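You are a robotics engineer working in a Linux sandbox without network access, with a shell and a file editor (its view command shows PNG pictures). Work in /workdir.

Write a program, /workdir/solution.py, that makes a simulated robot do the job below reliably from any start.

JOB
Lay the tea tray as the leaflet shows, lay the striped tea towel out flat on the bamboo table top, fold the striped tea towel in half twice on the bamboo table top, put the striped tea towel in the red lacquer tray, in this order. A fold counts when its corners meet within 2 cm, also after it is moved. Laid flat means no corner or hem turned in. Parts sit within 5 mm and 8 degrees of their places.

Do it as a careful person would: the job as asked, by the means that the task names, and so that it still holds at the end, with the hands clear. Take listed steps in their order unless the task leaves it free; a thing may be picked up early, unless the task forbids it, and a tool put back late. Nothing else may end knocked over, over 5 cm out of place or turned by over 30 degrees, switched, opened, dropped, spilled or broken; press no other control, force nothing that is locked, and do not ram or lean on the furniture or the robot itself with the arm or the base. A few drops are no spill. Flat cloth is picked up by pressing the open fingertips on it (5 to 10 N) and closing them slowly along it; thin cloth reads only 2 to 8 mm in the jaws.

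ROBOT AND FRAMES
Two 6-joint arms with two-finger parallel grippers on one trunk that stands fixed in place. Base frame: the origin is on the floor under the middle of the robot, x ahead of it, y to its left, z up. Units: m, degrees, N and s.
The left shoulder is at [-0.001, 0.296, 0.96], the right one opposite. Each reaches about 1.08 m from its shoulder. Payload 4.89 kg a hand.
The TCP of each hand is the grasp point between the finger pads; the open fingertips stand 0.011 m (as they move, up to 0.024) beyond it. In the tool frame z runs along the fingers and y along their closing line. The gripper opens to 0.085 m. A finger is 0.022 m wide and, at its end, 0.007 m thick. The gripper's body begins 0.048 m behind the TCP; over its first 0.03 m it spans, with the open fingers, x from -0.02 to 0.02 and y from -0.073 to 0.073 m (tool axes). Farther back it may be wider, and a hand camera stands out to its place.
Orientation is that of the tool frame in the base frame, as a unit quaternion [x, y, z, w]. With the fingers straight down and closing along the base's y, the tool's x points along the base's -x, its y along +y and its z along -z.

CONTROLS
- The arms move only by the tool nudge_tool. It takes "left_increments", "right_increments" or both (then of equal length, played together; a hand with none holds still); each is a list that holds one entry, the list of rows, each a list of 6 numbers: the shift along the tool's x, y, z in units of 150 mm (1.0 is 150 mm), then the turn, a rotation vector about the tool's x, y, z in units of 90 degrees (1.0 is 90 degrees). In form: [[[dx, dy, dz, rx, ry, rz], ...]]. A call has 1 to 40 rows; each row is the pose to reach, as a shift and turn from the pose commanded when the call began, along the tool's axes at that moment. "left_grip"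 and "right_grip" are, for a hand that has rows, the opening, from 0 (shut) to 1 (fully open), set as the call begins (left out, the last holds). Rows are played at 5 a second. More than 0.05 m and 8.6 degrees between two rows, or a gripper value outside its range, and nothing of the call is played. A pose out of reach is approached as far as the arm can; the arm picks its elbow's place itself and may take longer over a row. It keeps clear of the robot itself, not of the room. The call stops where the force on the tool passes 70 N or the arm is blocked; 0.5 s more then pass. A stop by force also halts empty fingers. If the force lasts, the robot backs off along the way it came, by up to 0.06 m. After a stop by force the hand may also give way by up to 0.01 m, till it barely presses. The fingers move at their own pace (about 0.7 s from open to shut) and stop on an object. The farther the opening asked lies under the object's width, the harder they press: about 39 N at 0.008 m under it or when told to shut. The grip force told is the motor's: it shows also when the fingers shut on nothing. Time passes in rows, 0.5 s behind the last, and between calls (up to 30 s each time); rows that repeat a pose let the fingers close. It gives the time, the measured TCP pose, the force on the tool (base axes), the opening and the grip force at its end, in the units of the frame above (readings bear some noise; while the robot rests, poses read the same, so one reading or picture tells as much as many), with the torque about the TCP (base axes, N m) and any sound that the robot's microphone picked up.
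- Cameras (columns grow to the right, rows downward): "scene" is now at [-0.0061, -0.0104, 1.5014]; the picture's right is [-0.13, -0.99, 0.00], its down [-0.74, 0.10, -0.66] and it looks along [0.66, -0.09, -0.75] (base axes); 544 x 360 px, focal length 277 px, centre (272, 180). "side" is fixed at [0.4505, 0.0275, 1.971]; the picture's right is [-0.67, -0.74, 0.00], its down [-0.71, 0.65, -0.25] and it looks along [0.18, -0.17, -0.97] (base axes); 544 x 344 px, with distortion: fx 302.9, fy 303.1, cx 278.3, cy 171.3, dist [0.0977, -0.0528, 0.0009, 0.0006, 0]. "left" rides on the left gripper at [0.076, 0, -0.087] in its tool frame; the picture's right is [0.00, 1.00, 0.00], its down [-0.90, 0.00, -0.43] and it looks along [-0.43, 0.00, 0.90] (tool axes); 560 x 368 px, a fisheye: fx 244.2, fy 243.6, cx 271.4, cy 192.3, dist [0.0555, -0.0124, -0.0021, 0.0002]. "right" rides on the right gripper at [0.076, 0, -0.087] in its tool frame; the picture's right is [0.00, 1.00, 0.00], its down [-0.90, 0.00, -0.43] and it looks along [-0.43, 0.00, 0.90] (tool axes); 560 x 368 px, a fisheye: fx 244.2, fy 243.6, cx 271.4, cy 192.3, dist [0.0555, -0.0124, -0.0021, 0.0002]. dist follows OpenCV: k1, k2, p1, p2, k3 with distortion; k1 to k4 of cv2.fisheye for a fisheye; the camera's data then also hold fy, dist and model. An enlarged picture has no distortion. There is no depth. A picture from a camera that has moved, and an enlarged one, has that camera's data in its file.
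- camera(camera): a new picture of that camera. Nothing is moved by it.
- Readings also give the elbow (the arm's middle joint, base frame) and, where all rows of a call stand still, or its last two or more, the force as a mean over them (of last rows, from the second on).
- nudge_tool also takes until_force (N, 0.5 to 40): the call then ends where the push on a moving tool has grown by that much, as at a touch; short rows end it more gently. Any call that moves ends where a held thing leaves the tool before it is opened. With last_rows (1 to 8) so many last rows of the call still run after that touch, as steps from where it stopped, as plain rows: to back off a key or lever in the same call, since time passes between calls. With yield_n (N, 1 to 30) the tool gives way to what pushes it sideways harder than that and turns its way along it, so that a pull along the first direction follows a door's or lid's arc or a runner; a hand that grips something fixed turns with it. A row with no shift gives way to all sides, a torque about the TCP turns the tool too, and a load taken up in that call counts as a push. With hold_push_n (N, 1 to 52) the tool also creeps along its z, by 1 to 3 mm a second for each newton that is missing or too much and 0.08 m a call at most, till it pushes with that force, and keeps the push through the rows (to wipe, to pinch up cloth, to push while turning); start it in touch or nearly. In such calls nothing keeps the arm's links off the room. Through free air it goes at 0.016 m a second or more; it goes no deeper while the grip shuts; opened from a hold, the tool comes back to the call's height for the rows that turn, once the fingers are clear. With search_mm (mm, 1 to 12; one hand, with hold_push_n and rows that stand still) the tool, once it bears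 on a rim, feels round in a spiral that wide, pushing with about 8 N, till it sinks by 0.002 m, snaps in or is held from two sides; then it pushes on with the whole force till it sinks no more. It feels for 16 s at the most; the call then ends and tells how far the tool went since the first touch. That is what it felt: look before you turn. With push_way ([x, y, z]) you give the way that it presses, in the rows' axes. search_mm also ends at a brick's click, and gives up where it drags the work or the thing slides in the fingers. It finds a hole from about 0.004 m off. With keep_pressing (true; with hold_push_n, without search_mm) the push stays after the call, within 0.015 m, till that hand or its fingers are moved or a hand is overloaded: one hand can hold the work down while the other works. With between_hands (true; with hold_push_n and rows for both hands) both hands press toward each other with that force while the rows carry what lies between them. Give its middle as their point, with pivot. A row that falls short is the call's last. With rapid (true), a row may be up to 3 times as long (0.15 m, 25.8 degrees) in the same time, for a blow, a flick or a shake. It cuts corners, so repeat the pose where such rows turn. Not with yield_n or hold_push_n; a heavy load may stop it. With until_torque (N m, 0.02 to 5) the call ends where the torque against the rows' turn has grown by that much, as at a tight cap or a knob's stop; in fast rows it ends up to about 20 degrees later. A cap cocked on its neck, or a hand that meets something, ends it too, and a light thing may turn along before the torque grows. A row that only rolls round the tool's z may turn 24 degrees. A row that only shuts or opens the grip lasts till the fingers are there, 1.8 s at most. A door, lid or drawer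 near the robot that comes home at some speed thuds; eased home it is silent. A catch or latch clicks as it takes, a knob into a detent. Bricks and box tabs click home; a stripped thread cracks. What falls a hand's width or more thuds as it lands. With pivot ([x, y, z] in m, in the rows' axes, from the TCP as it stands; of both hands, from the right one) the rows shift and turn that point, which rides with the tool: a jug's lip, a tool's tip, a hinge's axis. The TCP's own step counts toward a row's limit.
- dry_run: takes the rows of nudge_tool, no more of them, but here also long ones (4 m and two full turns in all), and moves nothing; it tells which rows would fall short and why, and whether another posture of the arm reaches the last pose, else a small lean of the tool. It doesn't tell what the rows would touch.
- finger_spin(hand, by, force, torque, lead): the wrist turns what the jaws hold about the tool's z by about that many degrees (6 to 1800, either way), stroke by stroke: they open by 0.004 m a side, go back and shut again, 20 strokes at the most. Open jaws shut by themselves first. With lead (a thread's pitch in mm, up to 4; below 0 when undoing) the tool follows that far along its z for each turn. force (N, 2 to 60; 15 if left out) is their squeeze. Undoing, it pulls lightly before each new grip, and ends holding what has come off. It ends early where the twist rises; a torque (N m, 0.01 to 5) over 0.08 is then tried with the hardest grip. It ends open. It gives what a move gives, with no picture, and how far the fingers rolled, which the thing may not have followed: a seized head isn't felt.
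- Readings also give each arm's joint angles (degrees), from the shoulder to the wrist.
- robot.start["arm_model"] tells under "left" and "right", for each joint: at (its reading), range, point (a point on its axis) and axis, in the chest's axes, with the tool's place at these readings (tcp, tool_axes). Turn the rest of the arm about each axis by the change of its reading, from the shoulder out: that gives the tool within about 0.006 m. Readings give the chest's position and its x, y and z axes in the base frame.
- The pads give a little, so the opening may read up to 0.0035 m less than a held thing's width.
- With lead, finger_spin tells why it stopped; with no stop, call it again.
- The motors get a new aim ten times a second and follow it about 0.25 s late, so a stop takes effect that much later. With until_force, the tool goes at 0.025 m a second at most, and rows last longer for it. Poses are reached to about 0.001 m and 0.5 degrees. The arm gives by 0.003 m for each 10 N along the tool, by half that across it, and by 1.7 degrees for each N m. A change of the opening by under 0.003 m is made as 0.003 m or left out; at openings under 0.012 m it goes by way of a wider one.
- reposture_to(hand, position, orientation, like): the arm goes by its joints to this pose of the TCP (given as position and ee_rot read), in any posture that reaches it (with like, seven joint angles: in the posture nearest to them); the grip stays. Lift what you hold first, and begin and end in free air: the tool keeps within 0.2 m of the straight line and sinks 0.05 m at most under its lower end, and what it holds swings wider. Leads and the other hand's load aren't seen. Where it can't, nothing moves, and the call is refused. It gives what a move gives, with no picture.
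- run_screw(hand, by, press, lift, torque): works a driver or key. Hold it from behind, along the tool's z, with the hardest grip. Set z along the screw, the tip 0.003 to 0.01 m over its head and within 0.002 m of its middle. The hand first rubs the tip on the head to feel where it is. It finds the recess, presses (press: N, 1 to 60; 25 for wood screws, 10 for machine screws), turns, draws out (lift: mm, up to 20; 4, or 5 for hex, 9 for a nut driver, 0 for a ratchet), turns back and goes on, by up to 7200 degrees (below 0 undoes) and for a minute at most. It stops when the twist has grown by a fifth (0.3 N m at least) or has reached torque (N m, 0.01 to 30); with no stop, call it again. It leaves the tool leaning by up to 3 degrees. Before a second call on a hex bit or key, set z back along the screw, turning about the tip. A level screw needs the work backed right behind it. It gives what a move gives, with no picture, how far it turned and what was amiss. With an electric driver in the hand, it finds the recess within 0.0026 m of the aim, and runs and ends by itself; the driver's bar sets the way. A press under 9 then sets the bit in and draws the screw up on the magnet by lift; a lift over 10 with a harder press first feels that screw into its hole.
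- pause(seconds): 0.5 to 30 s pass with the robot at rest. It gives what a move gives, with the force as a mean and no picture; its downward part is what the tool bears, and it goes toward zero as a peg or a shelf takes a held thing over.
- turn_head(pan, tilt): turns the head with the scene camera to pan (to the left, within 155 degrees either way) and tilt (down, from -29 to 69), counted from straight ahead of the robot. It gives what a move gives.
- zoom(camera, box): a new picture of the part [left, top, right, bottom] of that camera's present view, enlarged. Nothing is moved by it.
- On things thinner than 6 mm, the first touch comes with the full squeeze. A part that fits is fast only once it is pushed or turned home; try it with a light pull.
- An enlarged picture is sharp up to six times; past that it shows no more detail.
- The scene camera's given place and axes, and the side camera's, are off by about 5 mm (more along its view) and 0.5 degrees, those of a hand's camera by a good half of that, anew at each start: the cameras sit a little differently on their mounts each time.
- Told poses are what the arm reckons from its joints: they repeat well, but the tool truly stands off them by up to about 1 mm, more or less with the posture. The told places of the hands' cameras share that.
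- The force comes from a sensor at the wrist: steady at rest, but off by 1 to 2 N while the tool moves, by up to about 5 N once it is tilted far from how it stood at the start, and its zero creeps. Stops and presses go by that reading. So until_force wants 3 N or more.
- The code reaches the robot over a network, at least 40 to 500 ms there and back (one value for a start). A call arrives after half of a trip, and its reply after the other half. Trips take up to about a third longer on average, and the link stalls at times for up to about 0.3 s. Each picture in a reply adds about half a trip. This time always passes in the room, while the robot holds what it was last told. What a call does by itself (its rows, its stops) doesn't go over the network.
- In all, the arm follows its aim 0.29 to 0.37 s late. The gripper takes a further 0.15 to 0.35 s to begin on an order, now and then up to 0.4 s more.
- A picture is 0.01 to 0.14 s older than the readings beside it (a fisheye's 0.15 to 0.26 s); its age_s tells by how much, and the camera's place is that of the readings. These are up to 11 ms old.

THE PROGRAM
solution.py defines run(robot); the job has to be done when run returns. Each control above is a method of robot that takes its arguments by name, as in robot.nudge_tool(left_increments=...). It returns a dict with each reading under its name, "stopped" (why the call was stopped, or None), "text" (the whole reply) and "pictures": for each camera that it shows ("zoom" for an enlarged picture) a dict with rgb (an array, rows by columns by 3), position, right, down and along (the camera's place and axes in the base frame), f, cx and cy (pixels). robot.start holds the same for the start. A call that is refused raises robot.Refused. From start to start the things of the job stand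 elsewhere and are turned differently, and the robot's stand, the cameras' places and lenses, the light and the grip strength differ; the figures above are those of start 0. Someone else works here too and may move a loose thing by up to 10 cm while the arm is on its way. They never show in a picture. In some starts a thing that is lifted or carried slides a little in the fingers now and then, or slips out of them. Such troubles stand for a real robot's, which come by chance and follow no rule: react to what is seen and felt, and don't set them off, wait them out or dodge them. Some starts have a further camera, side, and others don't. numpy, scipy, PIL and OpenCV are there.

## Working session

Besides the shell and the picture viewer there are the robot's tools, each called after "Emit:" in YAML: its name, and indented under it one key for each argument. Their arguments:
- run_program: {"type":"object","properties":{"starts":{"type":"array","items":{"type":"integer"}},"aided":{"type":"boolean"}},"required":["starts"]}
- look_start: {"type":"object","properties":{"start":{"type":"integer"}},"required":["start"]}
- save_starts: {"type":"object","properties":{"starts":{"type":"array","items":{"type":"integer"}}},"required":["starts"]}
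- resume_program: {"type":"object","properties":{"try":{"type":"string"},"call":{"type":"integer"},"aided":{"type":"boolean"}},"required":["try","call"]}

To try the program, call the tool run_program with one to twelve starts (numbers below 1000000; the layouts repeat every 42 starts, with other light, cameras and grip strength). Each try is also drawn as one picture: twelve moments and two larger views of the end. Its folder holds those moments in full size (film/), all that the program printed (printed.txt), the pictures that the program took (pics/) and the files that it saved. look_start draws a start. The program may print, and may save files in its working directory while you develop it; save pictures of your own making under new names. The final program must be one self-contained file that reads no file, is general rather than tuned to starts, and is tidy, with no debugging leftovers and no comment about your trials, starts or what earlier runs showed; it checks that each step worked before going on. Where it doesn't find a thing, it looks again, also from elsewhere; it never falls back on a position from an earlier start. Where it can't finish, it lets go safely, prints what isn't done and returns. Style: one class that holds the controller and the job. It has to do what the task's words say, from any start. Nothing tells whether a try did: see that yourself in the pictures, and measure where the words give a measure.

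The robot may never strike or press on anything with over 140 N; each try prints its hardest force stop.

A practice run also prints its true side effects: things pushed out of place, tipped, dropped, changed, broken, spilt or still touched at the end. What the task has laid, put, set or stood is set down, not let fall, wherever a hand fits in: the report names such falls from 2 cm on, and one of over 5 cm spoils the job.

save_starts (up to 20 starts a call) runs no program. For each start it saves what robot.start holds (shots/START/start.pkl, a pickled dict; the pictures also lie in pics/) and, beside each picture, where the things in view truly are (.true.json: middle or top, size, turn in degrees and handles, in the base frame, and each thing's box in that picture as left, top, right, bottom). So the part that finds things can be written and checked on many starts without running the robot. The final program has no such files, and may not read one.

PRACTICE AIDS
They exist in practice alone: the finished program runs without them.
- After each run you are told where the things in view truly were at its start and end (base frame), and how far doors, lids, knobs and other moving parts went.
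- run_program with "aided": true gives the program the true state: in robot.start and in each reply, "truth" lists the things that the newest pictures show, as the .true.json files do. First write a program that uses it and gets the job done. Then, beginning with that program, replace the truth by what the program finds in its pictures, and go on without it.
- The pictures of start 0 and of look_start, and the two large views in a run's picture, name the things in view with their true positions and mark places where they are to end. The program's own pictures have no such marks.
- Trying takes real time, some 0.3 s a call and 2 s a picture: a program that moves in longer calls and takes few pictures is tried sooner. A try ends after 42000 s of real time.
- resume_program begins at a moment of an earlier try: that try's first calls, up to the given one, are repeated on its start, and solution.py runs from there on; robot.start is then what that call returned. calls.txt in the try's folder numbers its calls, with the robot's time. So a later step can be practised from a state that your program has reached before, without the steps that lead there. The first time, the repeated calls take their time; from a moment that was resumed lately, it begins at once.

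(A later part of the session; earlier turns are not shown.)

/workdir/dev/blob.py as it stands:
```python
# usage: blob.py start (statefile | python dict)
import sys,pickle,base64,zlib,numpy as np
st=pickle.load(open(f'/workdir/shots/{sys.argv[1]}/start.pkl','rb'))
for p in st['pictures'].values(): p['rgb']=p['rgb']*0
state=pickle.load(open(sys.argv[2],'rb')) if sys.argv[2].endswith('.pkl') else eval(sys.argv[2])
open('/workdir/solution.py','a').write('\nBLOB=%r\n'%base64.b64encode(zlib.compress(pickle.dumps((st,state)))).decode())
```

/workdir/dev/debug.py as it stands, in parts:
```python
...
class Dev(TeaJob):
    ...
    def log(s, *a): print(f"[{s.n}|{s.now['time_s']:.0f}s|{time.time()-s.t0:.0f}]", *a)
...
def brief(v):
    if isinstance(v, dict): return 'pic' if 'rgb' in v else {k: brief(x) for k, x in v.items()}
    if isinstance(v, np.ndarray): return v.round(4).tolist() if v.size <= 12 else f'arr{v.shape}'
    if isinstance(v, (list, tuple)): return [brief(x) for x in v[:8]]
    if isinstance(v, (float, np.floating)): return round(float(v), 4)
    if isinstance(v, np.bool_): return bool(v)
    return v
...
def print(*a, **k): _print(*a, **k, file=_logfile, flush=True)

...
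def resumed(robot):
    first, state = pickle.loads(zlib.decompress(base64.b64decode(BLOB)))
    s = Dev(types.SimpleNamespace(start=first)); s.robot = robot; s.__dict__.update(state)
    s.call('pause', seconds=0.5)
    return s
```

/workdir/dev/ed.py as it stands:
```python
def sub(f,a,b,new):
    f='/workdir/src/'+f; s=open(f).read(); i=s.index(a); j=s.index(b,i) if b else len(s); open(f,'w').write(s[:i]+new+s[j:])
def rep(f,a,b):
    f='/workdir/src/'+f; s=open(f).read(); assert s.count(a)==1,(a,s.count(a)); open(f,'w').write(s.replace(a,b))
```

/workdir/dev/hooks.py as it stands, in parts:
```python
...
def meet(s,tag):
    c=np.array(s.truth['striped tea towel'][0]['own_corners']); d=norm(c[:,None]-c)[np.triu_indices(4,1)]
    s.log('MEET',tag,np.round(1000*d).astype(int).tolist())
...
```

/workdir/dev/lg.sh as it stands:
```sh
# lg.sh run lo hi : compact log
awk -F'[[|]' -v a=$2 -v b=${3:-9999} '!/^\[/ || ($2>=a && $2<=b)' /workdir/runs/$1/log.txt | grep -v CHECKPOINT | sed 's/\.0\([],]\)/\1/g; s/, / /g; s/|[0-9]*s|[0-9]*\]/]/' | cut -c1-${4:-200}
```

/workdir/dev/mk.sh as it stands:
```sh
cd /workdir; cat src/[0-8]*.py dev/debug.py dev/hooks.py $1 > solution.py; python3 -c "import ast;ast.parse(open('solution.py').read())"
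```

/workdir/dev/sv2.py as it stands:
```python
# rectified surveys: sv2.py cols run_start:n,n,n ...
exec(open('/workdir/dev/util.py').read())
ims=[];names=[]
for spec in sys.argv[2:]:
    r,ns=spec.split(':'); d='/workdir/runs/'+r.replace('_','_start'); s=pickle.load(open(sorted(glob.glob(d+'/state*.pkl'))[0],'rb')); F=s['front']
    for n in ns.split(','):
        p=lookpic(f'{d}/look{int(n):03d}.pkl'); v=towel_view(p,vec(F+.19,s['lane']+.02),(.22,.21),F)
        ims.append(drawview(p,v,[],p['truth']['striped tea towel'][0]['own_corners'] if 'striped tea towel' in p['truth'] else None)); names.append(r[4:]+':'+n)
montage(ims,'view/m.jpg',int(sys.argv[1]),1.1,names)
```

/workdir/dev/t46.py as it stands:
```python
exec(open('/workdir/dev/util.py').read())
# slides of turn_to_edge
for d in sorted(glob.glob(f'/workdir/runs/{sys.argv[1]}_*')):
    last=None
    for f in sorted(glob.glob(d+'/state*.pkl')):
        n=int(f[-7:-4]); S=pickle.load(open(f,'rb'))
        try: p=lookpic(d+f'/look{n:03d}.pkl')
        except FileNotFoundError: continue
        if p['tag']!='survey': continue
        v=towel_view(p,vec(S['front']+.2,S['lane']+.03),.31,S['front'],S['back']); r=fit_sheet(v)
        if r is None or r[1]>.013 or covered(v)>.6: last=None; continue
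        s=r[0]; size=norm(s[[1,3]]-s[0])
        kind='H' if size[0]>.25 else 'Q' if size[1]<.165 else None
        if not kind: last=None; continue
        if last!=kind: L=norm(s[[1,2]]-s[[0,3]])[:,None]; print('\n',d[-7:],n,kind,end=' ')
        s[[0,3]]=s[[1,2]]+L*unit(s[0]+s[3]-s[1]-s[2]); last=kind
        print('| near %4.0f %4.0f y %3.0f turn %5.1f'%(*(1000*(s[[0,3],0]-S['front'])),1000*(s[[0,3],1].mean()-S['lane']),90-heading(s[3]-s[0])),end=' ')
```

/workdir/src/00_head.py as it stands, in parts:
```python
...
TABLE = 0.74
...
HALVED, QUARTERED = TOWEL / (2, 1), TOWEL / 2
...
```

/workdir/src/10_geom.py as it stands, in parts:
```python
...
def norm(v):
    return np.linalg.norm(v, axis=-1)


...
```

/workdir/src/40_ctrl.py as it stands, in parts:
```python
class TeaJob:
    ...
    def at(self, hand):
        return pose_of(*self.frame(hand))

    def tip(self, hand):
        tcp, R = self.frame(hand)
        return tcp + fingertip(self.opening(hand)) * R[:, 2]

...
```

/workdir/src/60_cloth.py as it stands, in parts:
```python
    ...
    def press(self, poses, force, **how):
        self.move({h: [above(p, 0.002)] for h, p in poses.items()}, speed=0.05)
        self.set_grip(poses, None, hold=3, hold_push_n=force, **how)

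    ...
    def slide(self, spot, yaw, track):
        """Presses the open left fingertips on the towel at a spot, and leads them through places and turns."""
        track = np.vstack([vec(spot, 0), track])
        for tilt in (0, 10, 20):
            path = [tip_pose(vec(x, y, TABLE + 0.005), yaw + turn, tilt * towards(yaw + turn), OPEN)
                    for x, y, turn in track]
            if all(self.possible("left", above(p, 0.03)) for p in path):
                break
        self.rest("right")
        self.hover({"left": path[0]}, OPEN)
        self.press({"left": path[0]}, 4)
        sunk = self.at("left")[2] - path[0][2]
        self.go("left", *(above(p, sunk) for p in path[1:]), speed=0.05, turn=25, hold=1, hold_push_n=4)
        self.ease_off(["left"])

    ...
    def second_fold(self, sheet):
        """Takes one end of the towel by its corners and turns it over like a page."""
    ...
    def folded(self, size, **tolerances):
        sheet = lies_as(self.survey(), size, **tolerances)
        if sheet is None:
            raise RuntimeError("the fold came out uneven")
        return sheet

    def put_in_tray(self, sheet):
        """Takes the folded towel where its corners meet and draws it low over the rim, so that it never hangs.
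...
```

Emit:
run_program:
  starts: [0,2,3,4,6,8,10,13,15,19,23,28]
  aided: true

```text
start 0: the program ran to its end; ended at 1484 s after 554 calls; force stops 0; side effects: none; picture: runs/049_start0/film.png
truly, at the start (base frame, m): clay teapot middle [0.616, -0.486, 0.767], turned -85.0 degrees; teapot lid middle [0.533, -0.4, 0.754], turned -167.0 degrees; small tea cup middle [0.576, -0.161, 0.756], turned -163.0 degrees; small tea cup middle [0.538, -0.291, 0.756], turned 76.0 degrees; small tea cup middle [0.773, -0.27, 0.756], turned 49.0 degrees; striped tea towel middle [0.71, -0.042, 0.76], its own corners [[0.745, 0.074, 0.741], [0.672, -0.015, 0.742], [0.694, -0.168, 0.741], [0.753, 0.017, 0.758]], 23% lying open; bamboo table top top [0.834, -0.12, 0.74], turned -90.0 degrees; towel tray top [0.635, 0.181, 0.744], turned -89.0 degrees; red lacquer tray middle [0.635, 0.181, 0.749], turned -89.0 degrees
truly, at the end (base frame, m): clay teapot middle [0.786, -0.496, 0.785], turned -90.0 degrees; teapot lid middle [0.786, -0.497, 0.82], turned -167.0 degrees; small tea cup middle [0.751, -0.356, 0.774], turned -163.0 degrees; small tea cup middle [0.751, -0.418, 0.774], turned 76.0 degrees; small tea cup middle [0.811, -0.389, 0.774], turned 50.0 degrees; striped tea towel middle [0.636, 0.185, 0.748], its own corners [[0.706, 0.27, 0.745], [0.695, 0.27, 0.746], [0.707, 0.268, 0.758], [0.705, 0.269, 0.747]], 26% lying open; bamboo table top top [0.834, -0.12, 0.74], turned -90.0 degrees; towel tray top [0.635, 0.181, 0.744], turned -89.0 degrees; red lacquer tray middle [0.635, 0.181, 0.749], turned -89.0 degrees; tea tray middle [0.784, -0.435, 0.751], turned -90.0 degrees

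start 2: the program ran to its end; ended at 1316 s after 576 calls; force stops 0; side effects: none; picture: runs/049_start2/film.png
truly, at the start (base frame, m): clay teapot middle [0.604, -0.494, 0.767], turned -87.0 degrees; teapot lid middle [0.499, -0.543, 0.754], turned -34.0 degrees; small tea cup middle [0.503, -0.316, 0.756], turned -95.0 degrees; small tea cup middle [0.572, -0.367, 0.756], turned -180.0 degrees; small tea cup middle [0.616, -0.247, 0.756], turned -159.0 degrees; striped tea towel middle [0.78, -0.132, 0.759], its own corners [[0.768, -0.012, 0.741], [0.74, -0.129, 0.742], [0.78, -0.25, 0.741], [0.836, -0.078, 0.76]], 22% lying open; bamboo table top top [0.784, -0.12, 0.74], turned -90.0 degrees; towel tray top [0.639, 0.199, 0.744], turned -103.0 degrees; red lacquer tray middle [0.639, 0.199, 0.749], turned -103.0 degrees; tea tray middle [0.734, -0.435, 0.751], turned -90.0 degrees
truly, at the end (base frame, m): clay teapot middle [0.735, -0.495, 0.785], turned -90.0 degrees; teapot lid middle [0.736, -0.495, 0.82], turned -34.0 degrees; small tea cup middle [0.702, -0.357, 0.774], turned -95.0 degrees; small tea cup middle [0.76, -0.388, 0.774], turned -180.0 degrees; small tea cup middle [0.701, -0.418, 0.774], turned -159.0 degrees; striped tea towel middle [0.643, 0.2, 0.749], its own corners [[0.729, 0.27, 0.749], [0.72, 0.273, 0.745], [0.729, 0.265, 0.758], [0.727, 0.264, 0.75]], 26% lying open; bamboo table top top [0.784, -0.12, 0.74], turned -90.0 degrees; towel tray top [0.639, 0.199, 0.744], turned -103.0 degrees; red lacquer tray middle [0.639, 0.199, 0.749], turned -103.0 degrees

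start 3: the program ran to its end; ended at 1166 s after 472 calls; force stops 0; side effects: none; picture: runs/049_start3/film.png
truly, at the start (base frame, m): clay teapot middle [0.504, -0.56, 0.767], turned -89.0 degrees; teapot lid middle [0.438, -0.346, 0.754], turned 131.0 degrees; small tea cup middle [0.512, -0.445, 0.756], turned 67.0 degrees; small tea cup middle [0.432, -0.44, 0.756], turned -9.0 degrees; small tea cup middle [0.501, -0.226, 0.756], turned 33.0 degrees; striped tea towel middle [0.705, -0.121, 0.763], its own corners [[0.72, -0.003, 0.741], [0.67, -0.123, 0.741], [0.677, -0.247, 0.741], [0.837, -0.104, 0.741]], 26% lying open; towel tray top [0.545, 0.129, 0.744], turned -88.0 degrees; red lacquer tray middle [0.545, 0.129, 0.749], turned -88.0 degrees
truly, at the end (base frame, m): clay teapot middle [0.685, -0.546, 0.785], turned -90.0 degrees; teapot lid middle [0.684, -0.545, 0.82], turned 132.0 degrees; small tea cup middle [0.709, -0.437, 0.774], turned 67.0 degrees; small tea cup middle [0.65, -0.468, 0.774], turned -9.0 degrees; small tea cup middle [0.651, -0.404, 0.774], turned 33.0 degrees; striped tea towel middle [0.552, 0.124, 0.748], its own corners [[0.618, 0.213, 0.749], [0.613, 0.212, 0.747], [0.614, 0.214, 0.753], [0.616, 0.212, 0.751]], 26% lying open; bamboo table top top [0.734, -0.17, 0.74], turned -90.0 degrees; towel tray top [0.545, 0.129, 0.744], turned -88.0 degrees; red lacquer tray middle [0.545, 0.129, 0.749], turned -88.0 degrees

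start 4: the program ran to its end; ended at 1084 s after 467 calls; force stops 0; side effects: none; picture: runs/049_start4/film.png
truly, at the start (base frame, m): clay teapot middle [0.586, -0.478, 0.767], turned -97.0 degrees; teapot lid middle [0.485, -0.519, 0.754], turned 23.0 degrees; small tea cup middle [0.546, -0.186, 0.756], turned 105.0 degrees; small tea cup middle [0.608, -0.259, 0.756], turned -179.0 degrees; small tea cup middle [0.708, -0.261, 0.756], turned -96.0 degrees; striped tea towel middle [0.73, -0.127, 0.762], its own corners [[0.754, -0.006, 0.741], [0.693, -0.126, 0.741], [0.723, -0.236, 0.741], [0.776, -0.078, 0.764]], 21% lying open; bamboo table top top [0.784, -0.12, 0.74], turned -90.0 degrees; towel tray top [0.718, 0.2, 0.744], turned -95.0 degrees; red lacquer tray middle [0.718, 0.2, 0.749], turned -95.0 degrees; tea tray middle [0.734, -0.435, 0.751], turned -90.0 degrees
truly, at the end (base frame, m): clay teapot middle [0.734, -0.494, 0.785], turned -90.0 degrees; teapot lid middle [0.735, -0.494, 0.82], turned 23.0 degrees; small tea cup middle [0.701, -0.357, 0.774], turned 105.0 degrees; small tea cup middle [0.699, -0.417, 0.774], turned -179.0 degrees; small tea cup middle [0.76, -0.388, 0.774], turned -96.0 degrees; striped tea towel middle [0.72, 0.201, 0.748], its own corners [[0.795, 0.276, 0.755], [0.8, 0.277, 0.751], [0.798, 0.28, 0.751], [0.796, 0.278, 0.745]], 26% lying open; bamboo table top top [0.784, -0.12, 0.74], turned -90.0 degrees; towel tray top [0.718, 0.2, 0.744], turned -95.0 degrees; red lacquer tray middle [0.718, 0.2, 0.749], turned -95.0 degrees

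start 6: the program ran to its end; ended at 1995 s after 815 calls; force stops 0; side effects: none; picture: runs/049_start6/film.png
truly, at the start (base frame, m): clay teapot middle [0.687, -0.609, 0.767], turned 62.0 degrees; teapot lid middle [0.559, -0.62, 0.754], turned -34.0 degrees; small tea cup middle [0.581, -0.49, 0.756], turned -111.0 degrees; small tea cup middle [0.666, -0.449, 0.756], turned 121.0 degrees; small tea cup middle [0.772, -0.358, 0.756], turned 86.0 degrees; striped tea towel middle [0.81, -0.229, 0.762], its own corners [[0.774, -0.117, 0.741], [0.774, -0.245, 0.741], [0.854, -0.331, 0.741], [0.926, -0.161, 0.751]], 25% lying open; bamboo table top top [0.884, -0.22, 0.74], turned -90.0 degrees; towel tray top [0.725, 0.075, 0.744], turned -86.0 degrees; red lacquer tray middle [0.725, 0.075, 0.749], turned -86.0 degrees
truly, at the end (base frame, m): clay teapot middle [0.833, -0.595, 0.785], turned -91.0 degrees; teapot lid middle [0.832, -0.596, 0.82], turned -34.0 degrees; small tea cup middle [0.801, -0.457, 0.774], turned -111.0 degrees; small tea cup middle [0.8, -0.518, 0.774], turned 120.0 degrees; small tea cup middle [0.859, -0.488, 0.774], turned 85.0 degrees; striped tea towel middle [0.743, -0.247, 0.745], its own corners [[0.89, -0.111, 0.752], [0.551, -0.159, 0.751], [0.588, -0.309, 0.741], [0.908, -0.329, 0.748]], 71% lying open; bamboo table top top [0.884, -0.22, 0.74], turned -90.0 degrees; towel tray top [0.725, 0.075, 0.744], turned -86.0 degrees; red lacquer tray middle [0.725, 0.075, 0.749], turned -86.0 degrees; leaflet middle [1.034, -0.377, 0.873], turned -86.0 degrees

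start 8: the program ran to its end; ended at 954 s after 409 calls; force stops 0; side effects: none; picture: runs/049_start8/film.png
truly, at the start (base frame, m): clay teapot middle [0.593, -0.569, 0.767], turned -103.0 degrees; teapot lid middle [0.478, -0.639, 0.754], turned 170.0 degrees; small tea cup middle [0.502, -0.568, 0.756], turned -91.0 degrees; small tea cup middle [0.572, -0.383, 0.756], turned -13.0 degrees; small tea cup middle [0.5, -0.295, 0.756], turned -27.0 degrees; striped tea towel middle [0.749, -0.217, 0.761], its own corners [[0.777, -0.1, 0.741], [0.714, -0.203, 0.741], [0.746, -0.324, 0.741], [0.808, -0.193, 0.769]], 22% lying open; bamboo table top top [0.784, -0.22, 0.74], turned -90.0 degrees; towel tray top [0.585, 0.105, 0.744], turned -95.0 degrees; red lacquer tray middle [0.585, 0.105, 0.749], turned -95.0 degrees
truly, at the end (base frame, m): clay teapot middle [0.735, -0.596, 0.785], turned -90.0 degrees; teapot lid middle [0.736, -0.595, 0.82], turned 170.0 degrees; small tea cup middle [0.7, -0.519, 0.774], turned -92.0 degrees; small tea cup middle [0.76, -0.488, 0.774], turned -13.0 degrees; small tea cup middle [0.702, -0.456, 0.774], turned -25.0 degrees; striped tea towel middle [0.581, -0.168, 0.743], its own corners [[0.418, -0.115, 0.741], [0.429, -0.105, 0.74], [0.718, -0.062, 0.746], [0.708, -0.064, 0.745]], 51% lying open; bamboo table top top [0.784, -0.22, 0.74], turned -90.0 degrees; towel tray top [0.585, 0.105, 0.744], turned -95.0 degrees; red lacquer tray middle [0.585, 0.105, 0.749], turned -95.0 degrees

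start 10: the program ran to its end; ended at 1845 s after 672 calls; force stops 0; side effects: none; picture: runs/049_start10/film.png
truly, at the start (base frame, m): clay teapot middle [0.588, -0.506, 0.767], turned -95.0 degrees; teapot lid middle [0.584, -0.178, 0.754], turned 152.0 degrees; small tea cup middle [0.484, -0.361, 0.756], turned -58.0 degrees; small tea cup middle [0.478, -0.532, 0.756], turned -94.0 degrees; small tea cup middle [0.648, -0.265, 0.756], turned -70.0 degrees; striped tea towel middle [0.736, -0.092, 0.759], its own corners [[0.753, 0.025, 0.741], [0.695, -0.088, 0.741], [0.733, -0.199, 0.741], [0.859, -0.026, 0.741]], 26% lying open; bamboo table top top [0.784, -0.12, 0.74], turned -90.0 degrees; towel tray top [0.689, 0.199, 0.744], turned -96.0 degrees; red lacquer tray middle [0.689, 0.199, 0.749], turned -96.0 degrees; tea tray middle [0.734, -0.435, 0.751], turned -90.0 degrees
truly, at the end (base frame, m): clay teapot middle [0.733, -0.495, 0.785], turned -90.0 degrees; teapot lid middle [0.732, -0.495, 0.82], turned 152.0 degrees; small tea cup middle [0.7, -0.418, 0.774], turned -58.0 degrees; small tea cup middle [0.7, -0.358, 0.774], turned -79.0 degrees; small tea cup middle [0.759, -0.387, 0.774], turned -71.0 degrees; striped tea towel middle [0.686, 0.192, 0.748], its own corners [[0.765, 0.271, 0.75], [0.763, 0.266, 0.76], [0.768, 0.257, 0.756], [0.762, 0.263, 0.759]], 27% lying open; bamboo table top top [0.784, -0.12, 0.74], turned -90.0 degrees; towel tray top [0.689, 0.199, 0.744], turned -96.0 degrees; red lacquer tray middle [0.689, 0.199, 0.749], turned -96.0 degrees

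start 13: the program ran to its end; ended at 2091 s after 884 calls; force stops 0; side effects: none; picture: runs/049_start13/film.png
truly, at the start (base frame, m): clay teapot middle [0.546, -0.538, 0.767], turned -94.0 degrees; teapot lid middle [0.448, -0.578, 0.754], turned 37.0 degrees; small tea cup middle [0.445, -0.483, 0.756], turned 44.0 degrees; small tea cup middle [0.558, -0.32, 0.756], turned -103.0 degrees; small tea cup middle [0.47, -0.365, 0.756], turned -71.0 degrees; striped tea towel middle [0.715, -0.18, 0.762], its own corners [[0.69, -0.063, 0.741], [0.679, -0.193, 0.741], [0.737, -0.295, 0.741], [0.78, -0.136, 0.782]], 22% lying open; bamboo table top top [0.734, -0.17, 0.74], turned -90.0 degrees; towel tray top [0.619, 0.125, 0.744], turned -114.0 degrees; red lacquer tray middle [0.619, 0.125, 0.749], turned -114.0 degrees; tea tray middle [0.684, -0.485, 0.751], turned -90.0 degrees
truly, at the end (base frame, m): clay teapot middle [0.685, -0.545, 0.785], turned -90.0 degrees; teapot lid middle [0.685, -0.546, 0.82], turned 36.0 degrees; small tea cup middle [0.65, -0.469, 0.774], turned 39.0 degrees; small tea cup middle [0.709, -0.438, 0.774], turned -103.0 degrees; small tea cup middle [0.652, -0.406, 0.774], turned -71.0 degrees; striped tea towel middle [0.623, 0.121, 0.749], its own corners [[0.726, 0.163, 0.757], [0.724, 0.163, 0.754], [0.722, 0.168, 0.75], [0.712, 0.172, 0.745]], 26% lying open; bamboo table top top [0.734, -0.17, 0.74], turned -90.0 degrees; towel tray top [0.619, 0.125, 0.744], turned -114.0 degrees; red lacquer tray middle [0.619, 0.125, 0.749], turned -114.0 degrees; tea tray middle [0.684, -0.485, 0.751], turned -90.0 degrees

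start 15: the program ran to its end; ended at 996 s after 401 calls; force stops 0; side effects: none; picture: runs/049_start15/film.png
truly, at the start (base frame, m): clay teapot middle [0.6, -0.49, 0.767], turned -90.0 degrees; teapot lid middle [0.509, -0.261, 0.754], turned 174.0 degrees; small tea cup middle [0.521, -0.418, 0.756], turned 170.0 degrees; small tea cup middle [0.614, -0.352, 0.756], turned 161.0 degrees; small tea cup middle [0.492, -0.526, 0.756], turned 140.0 degrees; striped tea towel middle [0.689, -0.174, 0.761], its own corners [[0.697, -0.067, 0.741], [0.645, -0.171, 0.741], [0.699, -0.297, 0.741], [0.8, -0.113, 0.741]], 25% lying open; bamboo table top top [0.784, -0.12, 0.74], turned -90.0 degrees; towel tray top [0.617, 0.18, 0.744], turned -109.0 degrees; red lacquer tray middle [0.617, 0.18, 0.749], turned -109.0 degrees; tea tray middle [0.734, -0.435, 0.751], turned -90.0 degrees
truly, at the end (base frame, m): clay teapot middle [0.735, -0.495, 0.785], turned -90.0 degrees; teapot lid middle [0.735, -0.495, 0.82], turned 173.0 degrees; small tea cup middle [0.7, -0.419, 0.774], turned 169.0 degrees; small tea cup middle [0.759, -0.389, 0.774], turned 161.0 degrees; small tea cup middle [0.701, -0.357, 0.774], turned 170.0 degrees; striped tea towel middle [0.559, -0.14, 0.743], its own corners [[0.484, 0.015, 0.747], [0.475, 0.001, 0.751], [0.478, -0.293, 0.741], [0.473, -0.281, 0.741]], 50% lying open; bamboo table top top [0.784, -0.12, 0.74], turned -90.0 degrees; towel tray top [0.617, 0.18, 0.744], turned -109.0 degrees; red lacquer tray middle [0.617, 0.18, 0.749], turned -109.0 degrees

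start 19: the program ran to its end; ended at 2097 s after 867 calls; force stops 0; side effects: none; picture: runs/049_start19/film.png
truly, at the start (base frame, m): clay teapot middle [0.632, -0.494, 0.767], turned -88.0 degrees; teapot lid middle [0.543, -0.584, 0.754], turned -86.0 degrees; small tea cup middle [0.542, -0.481, 0.756], turned 132.0 degrees; small tea cup middle [0.615, -0.229, 0.756], turned 90.0 degrees; small tea cup middle [0.611, -0.332, 0.756], turned -23.0 degrees; striped tea towel middle [0.734, -0.141, 0.761], its own corners [[0.762, -0.027, 0.741], [0.686, -0.136, 0.741], [0.709, -0.246, 0.741], [0.781, -0.075, 0.741]], 20% lying open; bamboo table top top [0.834, -0.17, 0.74], turned -90.0 degrees; towel tray top [0.64, 0.129, 0.744], turned -89.0 degrees; red lacquer tray middle [0.64, 0.129, 0.749], turned -89.0 degrees; tea tray middle [0.784, -0.485, 0.751], turned -90.0 degrees
truly, at the end (base frame, m): clay teapot middle [0.783, -0.546, 0.785], turned -91.0 degrees; teapot lid middle [0.782, -0.545, 0.82], turned -86.0 degrees; small tea cup middle [0.75, -0.469, 0.774], turned 132.0 degrees; small tea cup middle [0.749, -0.406, 0.774], turned 91.0 degrees; small tea cup middle [0.808, -0.437, 0.774], turned -23.0 degrees; striped tea towel middle [0.577, -0.233, 0.755], its own corners [[0.598, -0.222, 0.8], [0.561, -0.192, 0.756], [0.673, -0.131, 0.753], [0.645, -0.141, 0.742]], 27% lying open; bamboo table top top [0.834, -0.17, 0.74], turned -90.0 degrees; towel tray top [0.64, 0.129, 0.744], turned -89.0 degrees; red lacquer tray middle [0.64, 0.129, 0.749], turned -89.0 degrees

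start 23: the program ran to its end; ended at 2313 s after 926 calls; force stops 0; side effects: none; picture: runs/049_start23/film.png
truly, at the start (base frame, m): clay teapot middle [0.646, -0.538, 0.767], turned -79.0 degrees; teapot lid middle [0.537, -0.574, 0.754], turned 32.0 degrees; small tea cup middle [0.528, -0.496, 0.756], turned -93.0 degrees; small tea cup middle [0.617, -0.422, 0.756], turned -87.0 degrees; small tea cup middle [0.625, -0.276, 0.756], turned -49.0 degrees; striped tea towel middle [0.7, -0.121, 0.759], its own corners [[0.733, -0.01, 0.741], [0.658, -0.117, 0.741], [0.634, -0.225, 0.741], [0.821, -0.155, 0.741]], 24% lying open; bamboo table top top [0.834, -0.17, 0.74], turned -90.0 degrees; towel tray top [0.733, 0.145, 0.744], turned -91.0 degrees; red lacquer tray middle [0.733, 0.145, 0.749], turned -91.0 degrees
truly, at the end (base frame, m): clay teapot middle [0.786, -0.543, 0.785], turned -90.0 degrees; teapot lid middle [0.785, -0.542, 0.82], turned 32.0 degrees; small tea cup middle [0.749, -0.468, 0.774], turned -92.0 degrees; small tea cup middle [0.81, -0.438, 0.774], turned -87.0 degrees; small tea cup middle [0.753, -0.407, 0.774], turned -49.0 degrees; striped tea towel middle [0.627, -0.107, 0.742], its own corners [[0.744, 0.014, 0.75], [0.741, 0.012, 0.748], [0.466, -0.067, 0.736], [0.465, -0.069, 0.737]], 51% lying open; bamboo table top top [0.834, -0.17, 0.74], turned -90.0 degrees; towel tray top [0.733, 0.145, 0.744], turned -91.0 degrees; red lacquer tray middle [0.733, 0.145, 0.749], turned -91.0 degrees; tea tray middle [0.784, -0.485, 0.751], turned -90.0 degrees

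start 28: the program ran to its end; ended at 988 s after 411 calls; force stops 0; side effects: none; picture: runs/049_start28/film.png
truly, at the start (base frame, m): clay teapot middle [0.658, -0.525, 0.767], turned -83.0 degrees; teapot lid middle [0.552, -0.587, 0.754], turned 0.0 degrees; small tea cup middle [0.546, -0.461, 0.756], turned -78.0 degrees; small tea cup middle [0.54, -0.303, 0.756], turned 109.0 degrees; small tea cup middle [0.632, -0.27, 0.756], turned 166.0 degrees; striped tea towel middle [0.744, -0.143, 0.758], its own corners [[0.784, -0.031, 0.741], [0.702, -0.133, 0.741], [0.735, -0.253, 0.741], [0.865, -0.089, 0.762]], 27% lying open; bamboo table top top [0.834, -0.17, 0.74], turned -90.0 degrees; towel tray top [0.656, 0.153, 0.744], turned -94.0 degrees; red lacquer tray middle [0.656, 0.153, 0.749], turned -94.0 degrees
truly, at the end (base frame, m): clay teapot middle [0.783, -0.545, 0.785], turned -92.0 degrees; teapot lid middle [0.782, -0.545, 0.82], turned 0.0 degrees; small tea cup middle [0.808, -0.437, 0.774], turned -77.0 degrees; small tea cup middle [0.749, -0.405, 0.774], turned 115.0 degrees; small tea cup middle [0.749, -0.467, 0.774], turned 166.0 degrees; striped tea towel middle [0.648, -0.116, 0.743], its own corners [[0.484, -0.086, 0.744], [0.488, -0.083, 0.741], [0.768, -0.001, 0.741], [0.767, 0.0, 0.742]], 48% lying open; bamboo table top top [0.834, -0.17, 0.74], turned -90.0 degrees; towel tray top [0.656, 0.153, 0.744], turned -94.0 degrees; red lacquer tray middle [0.656, 0.153, 0.749], turned -94.0 degrees; leaflet middle [1.015, -0.295, 0.873], turned -92.0 degrees
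```

```bash
cd /workdir; cat > dev/f5.py <<'EOF'
# compact story of each run
import re,sys,glob,ast,numpy as np
for d in sorted(glob.glob(f'/workdir/runs/{sys.argv[1]}_start*'),key=lambda d:int(d.split('start')[1])):
    out=[]; n=0; k=None
    for l in open(d+'/log.txt'):
        m=re.match(r'\[(\d+)\|\d+s\|(\d+)\] (.*)',l)
        if m: n,t,x=int(m[1]),int(m[2]),m[3]
        else: x=l
        for a,b in (('lay_doubled','D'),('draw_over_edge','O'),('lay_flat','F'),('stroke_out','s'),('put_towel_down','p')):
            if x.startswith(a): out.append(b)
        if x.startswith('lay_tea_tray'): out.append(f'TEA@{n}')
        if x.startswith('TOWEL check'):
            k=int(x[11]); C=np.array(ast.literal_eval(re.search(r'\[\[.*\]\]',x)[0])); i={0:0,1:1,2:5}[k]
            e3,e2=(np.sort(np.linalg.norm((C[:,None]-C)[...,:j],axis=-1)[np.triu_indices(4,1)])[i] for j in (3,2))
        if x.startswith('SHEET'):
            ok='True' in x[:12]
            if k==0 and ok: out.append(f'flat@{n}')
            if k: out.append(f"{'hq'[k-1]}{e3:.0f}"+(f'/{e2:.0f}' if e3>16 else '')+('' if ok else 'X'))
        if x.startswith('Taking'): out.append(f'[{n}: {x[23:60].strip()}]')
        if x.startswith('STOP') and 'held thing' not in x: out.append(f'[STOP {n} {x[5:90]}]')
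        if x.startswith('END'): out.append(f'**END@{n} {t}s**\n     ')
        if re.match(r'\w+Error|Stopped',x): out.append(x.strip()[:80])
    print(d.split('start')[1]+':',*out)
EOF
python3 dev/f5.py 049
```

```text
0: TEA@148 D O F flat@206 h13 h15 h15 q23/23 q22/22 q25/23 q26/25X [298: the towel came to lie untidily in the] p p p p p D O D O F flat@455 h18/11 h18/11 h23/8 q15 q14 q17/8 q17/12 TEA@553 **END@554 2988s**
     
2: TEA@92 D O F flat@155 s flat@166 h24/15 h24/14 h24/15 h24/15 q21/13 q19/13 q23/13 q13 TEA@275 **END@276 1248s**
      p p D p p p D O F flat@415 s s flat@434 O F flat@472 s flat@483 h16/11 h16/11 h16/10 q22/16 q21/14 q27/11 q18/12 **END@576 2981s**
     
3: TEA@92 D O F flat@150 s flat@161 h16/12 h18/13 h16/12 q18/14 q19/15 q22/12 q14 TEA@259 **END@260 1208s**
      p D O F O F flat@369 s flat@380 h5 h4 h4 q12 q8 q11 q6 **END@472 2395s**
     
4: TEA@88 D p p p D O F flat@215 h13 h13 h13 q17/14 q16/14 q19/13 q14 TEA@314 **END@315 1630s**
      p D O flat@363 s flat@374 h4 h6 h10 q8 q7 q7 q10 **END@467 2439s**
     
6: TEA@111 D O F flat@169 h7 h8 h9 h8 h8 [224: the towel would not come to lie at th] p p D O F flat@295 s s flat@314 h14 h14 h13 h13 h13 [369: the towel would not come to lie at th] p p [393: the towel has left the fingers.] p p p p D p p p p p D p p p p p D p p p p p D D p [774: the towel has left the fingers.] p D O KeyError: 'time'
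8: TEA@92 D O F flat@150 h11 h11 h12 h12 h11 q17/12 q16/10 q21/8 q11 TEA@269 **END@270 1177s**
      p p D O F flat@354 h8 h8 h8 h15 h15 RuntimeError: the towel would not come to lie at the table's edge
10: TEA@93 D O F O F [195: the towel has left the fingers.] p D p D O F flat@286 s flat@297 h10 h10 h9 q15 q14 q17/9 q14 TEA@396 **END@397 2272s**
      p p p p D O D O D O F flat@568 s flat@579 h24/11 h25/12 h25/13 q17/13 q16/12 q19/11 q16 **END@672 3998s**
     
13: TEA@92 D O F flat@150 h10 h10 h10 q19/18X [202: the fold came out uneven.] p p p D O D O D O D O F D O F flat@436 s flat@447 h5 h5 h11 h16/8 h16 q47/45 q47/45 q47/43 q265/264X [560: the towel came to lie untidily in the] p p p p D p p p D O D O F flat@773 s flat@784 h11 h11 h10 q23/18 q22/18 q30/17 q21/17 TEA@883 **END@884 4801s**
     
15: TEA@93 D O F flat@151 h9 h9 h14 q14 q11 q18/9 q17/9 q14 TEA@260 **END@261 1234s**
      p p D p D O F flat@375 s flat@386 h17/17X RuntimeError: the fold came out uneven
19: TEA@92 D [118: the towel has left the fingers.] p D O D O F D O F D O D O F O F flat@386 h14 h13 h15 h15 q19/12 q21/13 q22/13 q14X [488: the towel came to lie untidily in the] p p p p p D O F flat@608 s flat@619 h9 h7 h7 q19/14 q19/14X [681: the fold came out uneven.] p p p D O F flat@765 h16/16 h16 h16/16 q34/29X [817: the fold came out uneven.] p p p KeyError: 'time'
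23: TEA@92 D O F flat@150 h13 h12 h14 h14 h15 [205: the towel would not come to lie at th] p p D O F flat@276 s flat@287 h7 h7 h9 h12 h13 [342: the towel would not come to lie at th] p p D O F flat@413 s flat@424 h16 h16/10 h16/9 h16/9 h16/10 [479: the towel would not come to lie at th] p p D O F flat@550 s s flat@569 h15 h16 h16 h15 h16 [624: the towel would not come to lie at th] p p D O F flat@695 s s flat@714 h14 h15 h15 h16/14 h16/14 [769: the towel would not come to lie at th] p p D p D O F flat@868 h5 h4 h4 h4 h4 [923: the towel would not come to lie at th] p Stopped, as the towel would not stay neatly folded. Not done: spreading and fold p **END@926 4623s**
     
28: TEA@92 D O F flat@150 s flat@161 h11 h10 h11 q14 q12 q16/9 q11 TEA@264 **END@265 1210s**
      p p D O F flat@349 s O flat@375 s flat@386 h7 h6X RuntimeError: the fold came out uneven
```

```bash
cd /workdir; sed -i 's/        if r is None or r\[1\]>.013 or covered(v)>.6/        if r is None or r[1]>.02 or covered(v)>.6/' dev/t46.py; python3 dev/t46.py 049 | grep " H " | sed 's/near//g; s/turn//g' | cut -c1-170
```

```text
 _start0 231 H |    13   31 y  57    5.8 |   -20  -21 y  40   -0.3 
 _start0 480 H |    13   32 y  59    6.0 |   -22  -20 y  41    0.4 
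 start10 248 H |   -32  -14 y -40    7.2 
 start10 322 H |     9   27 y  53    6.0 |   -21  -20 y  40    0.0 
 start10 455 H |   -21    3 y -81    6.0 |    11  161 y -11   37.1 
 start10 604 H |    14   24 y  50    3.4 |   -21  -18 y  43    1.1 
 start13 175 H |    18   31 y  53    4.1 |   -21  -19 y  40    0.5 
 start13 472 H |    48    5 y  23  -13.8 |     7  -17 y  31   -7.9 |    -9  -26 y  34   -5.4 |   -18  -27 y  36   -2.9 
 start13 735 H |   -34  -49 y -36   -8.5 
 start13 809 H |    22   26 y  47    1.4 |   -22  -20 y  42    0.7 
 start15 176 H |    15   32 y  57    5.6 |   -20  -20 y  39   -0.2 
 start19 112 H |   -40  -39 y -29    0.7 
 start19 411 H |    10   27 y  57    5.5 |   -18  -14 y  44    1.3 |   -18  -14 y  44    1.4 
 start19 521 H |   -48   64 y -51   38.7 
 start19 570 H |   -69  117 y 114   38.4 
 start19 644 H |    13   24 y  54    3.6 |   -22  -19 y  42    0.8 
 start19 727 H |   -83  122 y 137   35.6 
 start19 790 H |    12   20 y  54    2.4 |   -20  -19 y  40    0.3 
 _start2 112 H |   -55  -86 y  17  -56.5 
 _start2 191 H |    17   24 y  53    2.3 |    -0    2 y  45    0.6 |   -23  -21 y  43    0.7 
 _start2 349 H |   -15  -19 y -105   -1.2 
 _start2 377 H |   -74  -60 y -28   40.4 
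 _start2 508 H |    14   29 y  57    5.2 |   -22  -20 y  41    0.5 
 start23 112 H |   -23  -35 y -29   -7.0 
 start23 175 H |    40    3 y  30  -12.0 |    21  -14 y  30  -11.4 |    20  -15 y  29  -11.4 |    10  -25 y  29  -11.4 |    10  -25 y  28  -11.4 
 start23 312 H |    60  -13 y   9  -24.4 |    51  -17 y  12  -22.5 |    41  -22 y  14  -20.6 |    33  -26 y  18  -19.2 |    32  -26 y  17  -19.2 
 start23 449 H |    47   -4 y  22  -16.6 |    39   -8 y  24  -15.5 |    34  -11 y  24  -14.7 |    33  -11 y  24  -14.6 |    33  -12 y  24  -14.7 
 start23 594 H |    56   -8 y  13  -21.2 |    38  -17 y  18  -18.2 |    34  -19 y  20  -17.4 |    31  -20 y  21  -16.9 |    31  -21 y  21  -17.0 
 start23 739 H |    51   -6 y  17  -19.0 |    42  -10 y  20  -17.2 |     4  -28 y  28  -10.2 |     3  -28 y  28  -10.2 |     3  -28 y  28  -10.0 
 start23 815 H |   -30  138 y -21   48.0 
 start23 893 H |    58   -9 y  11  -22.0 |    44  -17 y  15  -20.2 |    28  -26 y  19  -17.9 |    28  -26 y  19  -18.0 
 start28 186 H |    14   22 y  48    2.6 |   -20  -18 y  42    0.8 
 start28 283 H |   -18  127 y -35   36.2 |   -78  167 y  -0   58.9 
 start28 411 H |    65  -15 y  14  -25.6 
 _start3 112 H |   -24  -34 y -61   -5.6 
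 _start3 186 H |    12   25 y  57    4.2 |   -19  -20 y  40   -0.3 
 _start3 405 H |     8   29 y  58    7.1 |   -20  -21 y  41   -0.2 
 _start4 240 H |    13   24 y  57    3.4 |   -20  -20 y  41    0.1 
 _start4 399 H |    13   28 y  56    5.2 |   -21  -21 y  41    0.2 
 _start6 194 H |    24   20 y  40   -1.2 |   -25  -11 y  42    4.4 
 _start6 339 H |    21   25 y  46    1.5 |   -24   -5 y  41    6.4 |   -33  -18 y  46    4.7 |   -33  -19 y  45    4.4 |   -34  -19 y  44    4.7 
 _start6 444 H |   -23   89 y -83   29.3 
 _start6 527 H |    22   10 y -102   -3.4 
 _start6 555 H |   -16   61 y -32   25.3 
 _start6 602 H |   -34   68 y -48   29.7 
 _start6 657 H |   -16   88 y -54   44.1 
 _start8 112 H |   -27  -27 y -43    0.0 
 _start8 175 H |    24   18 y  43   -2.1 |    -9  -12 y  39   -1.0 |    -9  -12 y  40   -1.0 |   -16  -19 y  38   -1.1 
 _start8 301 H |   -40   48 y -56   27.8 
 _start8 379 H |    43   -4 y  27  -15.4 |    21  -16 y  29  -11.9 |    17  -18 y  28  -11.3 |    17  -18 y  29  -11.4 
```

```bash
cd /workdir && cat > dev/t50.py <<'EOF'
import glob,pickle,sys,numpy as np
for d in sorted(glob.glob(f'/workdir/runs/{sys.argv[1]}_start*'),key=lambda d:int(d.split('start')[1])):
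    F=[]
    for f in sorted(glob.glob(d+'/look*.pkl')):
        p=pickle.load(open(f,'rb'))
        if p['tag']=='survey': F.append([p['now'][h+'_force'][2] for h in('left','right')])
    F=np.array(F); print(d.split('start')[1],[np.round(a.mean(0),1).tolist() for a in np.array_split(F,4)])
EOF
python3 dev/t50.py 049; python3 dev/t50.py 044 | grep -E "^(30|22|5|29|1) "; python3 dev/sv2.py 5 049_23:165,175,185,195,205,302,312,322,332,342
```

```text
0 [[-0.4, 0.2], [-0.6, 0.3], [-0.5, 0.8], [-0.5, 1.0]]
2 [[0.3, -0.6], [0.2, -0.8], [0.2, -0.9], [0.0, -0.9]]
3 [[-0.3, 0.0], [-0.5, 0.2], [-0.5, -0.4], [-0.5, -0.1]]
4 [[-0.2, -0.3], [-0.2, -0.4], [0.1, -0.4], [-0.1, -0.5]]
6 [[0.1, -0.2], [0.1, -0.1], [0.4, 0.0], [0.5, -0.1]]
8 [[0.6, -0.6], [0.3, -0.9], [1.0, -1.0], [1.3, -0.8]]
10 [[0.0, -0.4], [0.3, -0.3], [0.1, 0.1], [0.1, -0.1]]
13 [[0.0, 0.6], [0.6, 0.6], [0.4, 0.4], [0.5, 0.6]]
15 [[-0.4, -0.2], [-0.1, -0.3], [0.0, -0.3], [0.0, -0.5]]
19 [[0.5, 0.0], [0.2, 0.3], [-0.4, -0.0], [-0.9, 0.1]]
23 [[0.9, -0.4], [1.0, -0.2], [0.9, -0.3], [1.1, -0.3]]
28 [[0.6, -0.5], [0.4, -0.5], [0.5, -0.4], [0.7, -0.3]]
1 [[0.2, -0.0], [0.1, 0.1], [-0.5, 0.4], [-0.9, 0.5]]
5 [[-0.1, -0.4], [-0.2, -0.2], [-0.2, 0.0], [0.0, -0.2]]
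22 [[0.2, -0.2], [0.2, -0.1], [0.1, -0.1], [-0.1, -0.5]]
29 [[0.1, 0.6], [0.3, 0.6], [0.6, 0.7], [0.5, 0.6]]
30 [[0.2, 0.4], [0.3, 0.6], [0.9, 1.1], [1.0, 1.0]]
```

View /workdir/view/m.jpg

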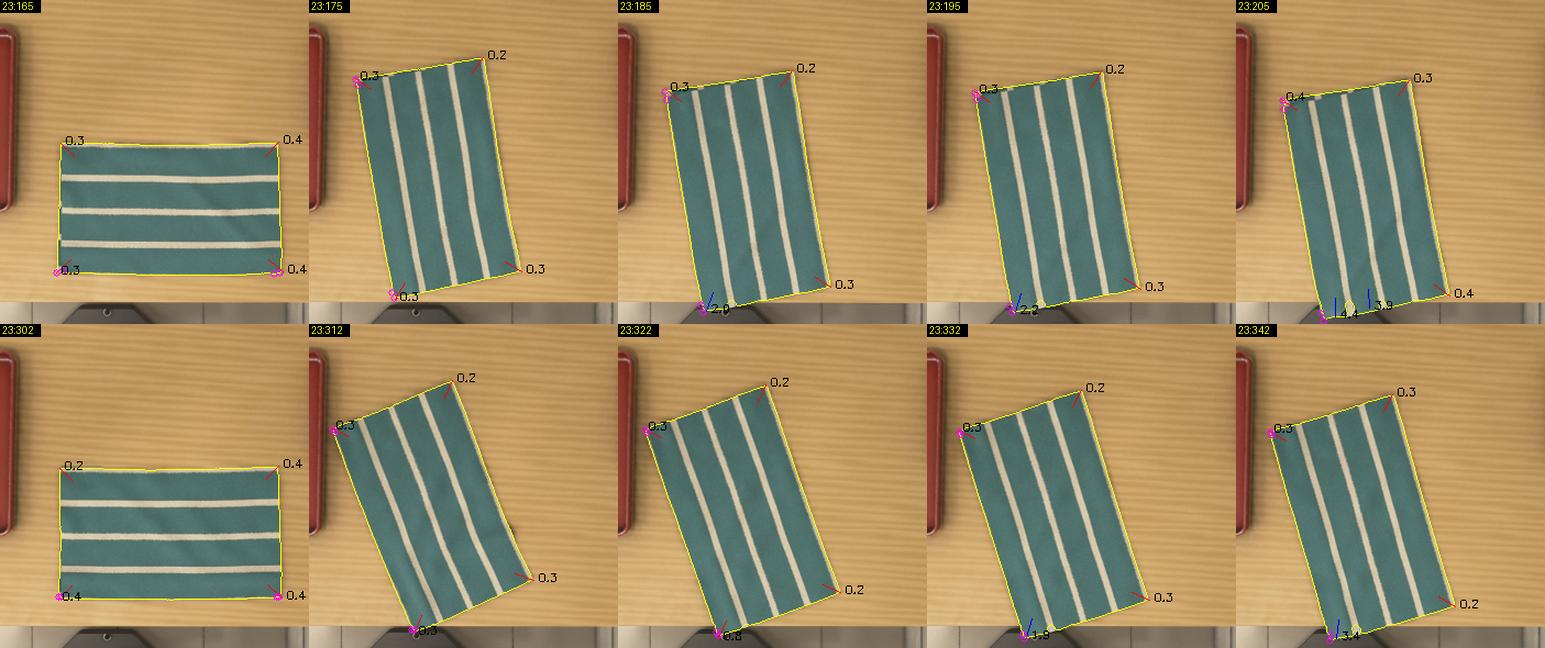

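```bash
cd /workdir && cat > dev/p_tmp.py <<'EOF'
from ed import *
C='60_cloth.py'
rep(C,'self.press({"left": path[0]}, 4)','self.press({"left": path[0]}, 7)')
rep(C,'turn=25, hold=1, hold_push_n=4)','turn=25, hold=1, hold_push_n=7)')
EOF
cd dev; python3 p_tmp.py; cd ..; cat > dev/e23.py <<'EOF'
def run(robot):
    global S
    s=S=resumed(robot)
    call=s.call
    def c(name,**k):
        r=call(name,**k)
        if 'hold_push_n' in k: s.log('   push',k['hold_push_n'],round(1000*(s.tip('left')[2]-TABLE),1),s.now['left_force'],s.now['left_wrist_torque'],brief(s.at('left')[3:]))
        return r
    s.call=c
    try: s.put_in_tray(s.second_fold(s.folded(HALVED))); meet(s,'end')
    except Exception: print(traceback.format_exc())
EOF
sh dev/mk.sh dev/e23.py; python3 dev/blob.py 23 runs/049_start23/state165.pkl
```

```text
(no output)
```

Emit:
resume_program:
  try: "049_start23"
  call: 165
  aided: true

```text
start 23: the program ran to its end; ended at 383 s after 3 calls; force stops 0; side effects: none; picture: runs/050_start23/film.png
truly, at the start (base frame, m): clay teapot middle [0.646, -0.538, 0.767], turned -79.0 degrees; teapot lid middle [0.537, -0.574, 0.754], turned 32.0 degrees; small tea cup middle [0.528, -0.496, 0.756], turned -93.0 degrees; small tea cup middle [0.617, -0.422, 0.756], turned -87.0 degrees; small tea cup middle [0.625, -0.276, 0.756], turned -49.0 degrees; striped tea towel middle [0.7, -0.121, 0.759], its own corners [[0.733, -0.01, 0.741], [0.658, -0.117, 0.741], [0.634, -0.225, 0.741], [0.821, -0.155, 0.741]], 24% lying open; bamboo table top top [0.834, -0.17, 0.74], turned -90.0 degrees; towel tray top [0.733, 0.145, 0.744], turned -91.0 degrees; red lacquer tray middle [0.733, 0.145, 0.749], turned -91.0 degrees
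truly, at the end (base frame, m): clay teapot middle [0.786, -0.543, 0.785], turned -90.0 degrees; teapot lid middle [0.785, -0.542, 0.82], turned 32.0 degrees; small tea cup middle [0.749, -0.468, 0.774], turned -92.0 degrees; small tea cup middle [0.81, -0.438, 0.774], turned -87.0 degrees; small tea cup middle [0.753, -0.407, 0.774], turned -49.0 degrees; striped tea towel middle [0.609, -0.169, 0.742], its own corners [[0.526, -0.016, 0.741], [0.528, -0.025, 0.75], [0.526, -0.321, 0.743], [0.524, -0.313, 0.741]], 51% lying open; bamboo table top top [0.834, -0.17, 0.74], turned -90.0 degrees; towel tray top [0.733, 0.145, 0.744], turned -91.0 degrees; red lacquer tray middle [0.733, 0.145, 0.749], turned -91.0 degrees
```

```bash
cd /workdir; sh dev/lg.sh 050_start23 0 999 130 | grep -v -E "CHECK|tips"; python3 dev/t46.py 050
```

```text
[168] TOWEL check1 [[39 625 1] [41 616 10] [39 320 3] [37 328 1]] 0.51 0.75 [0.022 0.0848]
[168] SHEET True ([178 296 177 307] 0.0021 [4 2 1 3]) area 1.025
Traceback (most recent call last):
  File "solution.py" line 1856 in run
    try: s.put_in_tray(s.second_fold(s.folded(HALVED))); meet(s,'end')
                                     ~~~~~~~~^^^^^^^^
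  File "solution.py" line 1657 in folded
    sheet = lies_as(self.survey() size **tolerances)
  File "solution.py" line 1833 in lies_as
    S.log('SHEET',ok is not None,r and (np.round(1000*norm(r[0]-np.roll(r[0],-1,0))).tolist(),brief(r[1]),np.round(1000*norm(outli
                                                                                                                                  
  File "solution.py" line 1808 in checkpoint
AttributeError: Can't get local object 'run.<locals>.c'
Traceback (most recent call last):
  File "/workdir/dev/t46.py", line 6, in <module>
    n=int(f[-7:-4]); S=pickle.load(open(f,'rb'))
                       ~~~~~~~~~~~^^^^^^^^^^^^^^
EOFError: Ran out of input
```

```bash
cd /workdir && cat > dev/e23.py <<'EOF'
def run(robot):
    global S
    s=S=resumed(robot)
    call=Dev.call
    def c(s,name,**k):
        r=call(s,name,**k)
        if 'hold_push_n' in k: s.log('   push',k['hold_push_n'],round(1000*(s.tip('left')[2]-TABLE),1),s.now['left_force'],s.now['left_wrist_torque'],brief(s.at('left')[3:]))
        return r
    Dev.call=c
    try: s.put_in_tray(s.second_fold(s.folded(HALVED))); meet(s,'end')
    except Exception: print(traceback.format_exc())
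EOF
sh dev/mk.sh dev/e23.py; python3 dev/blob.py 23 runs/049_start23/state165.pkl
```

```text
(no output)
```

Emit:
resume_program:
  try: "049_start23"
  call: 165
  aided: true

```text
start 23: the program ran to its end; ended at 579 s after 81 calls; force stops 0; side effects: none; picture: runs/051_start23/film.png
truly, at the start (base frame, m): clay teapot middle [0.646, -0.538, 0.767], turned -79.0 degrees; teapot lid middle [0.537, -0.574, 0.754], turned 32.0 degrees; small tea cup middle [0.528, -0.496, 0.756], turned -93.0 degrees; small tea cup middle [0.617, -0.422, 0.756], turned -87.0 degrees; small tea cup middle [0.625, -0.276, 0.756], turned -49.0 degrees; striped tea towel middle [0.7, -0.121, 0.759], its own corners [[0.733, -0.01, 0.741], [0.658, -0.117, 0.741], [0.634, -0.225, 0.741], [0.821, -0.155, 0.741]], 24% lying open; bamboo table top top [0.834, -0.17, 0.74], turned -90.0 degrees; towel tray top [0.733, 0.145, 0.744], turned -91.0 degrees; red lacquer tray middle [0.733, 0.145, 0.749], turned -91.0 degrees
truly, at the end (base frame, m): clay teapot middle [0.786, -0.543, 0.785], turned -90.0 degrees; teapot lid middle [0.785, -0.542, 0.82], turned 32.0 degrees; small tea cup middle [0.749, -0.468, 0.774], turned -92.0 degrees; small tea cup middle [0.81, -0.438, 0.774], turned -87.0 degrees; small tea cup middle [0.753, -0.407, 0.774], turned -49.0 degrees; striped tea towel middle [0.736, 0.142, 0.748], its own corners [[0.81, 0.227, 0.748], [0.802, 0.226, 0.754], [0.814, 0.215, 0.75], [0.794, 0.208, 0.758]], 26% lying open; bamboo table top top [0.834, -0.17, 0.74], turned -90.0 degrees; towel tray top [0.733, 0.145, 0.744], turned -91.0 degrees; red lacquer tray middle [0.733, 0.145, 0.749], turned -91.0 degrees
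```

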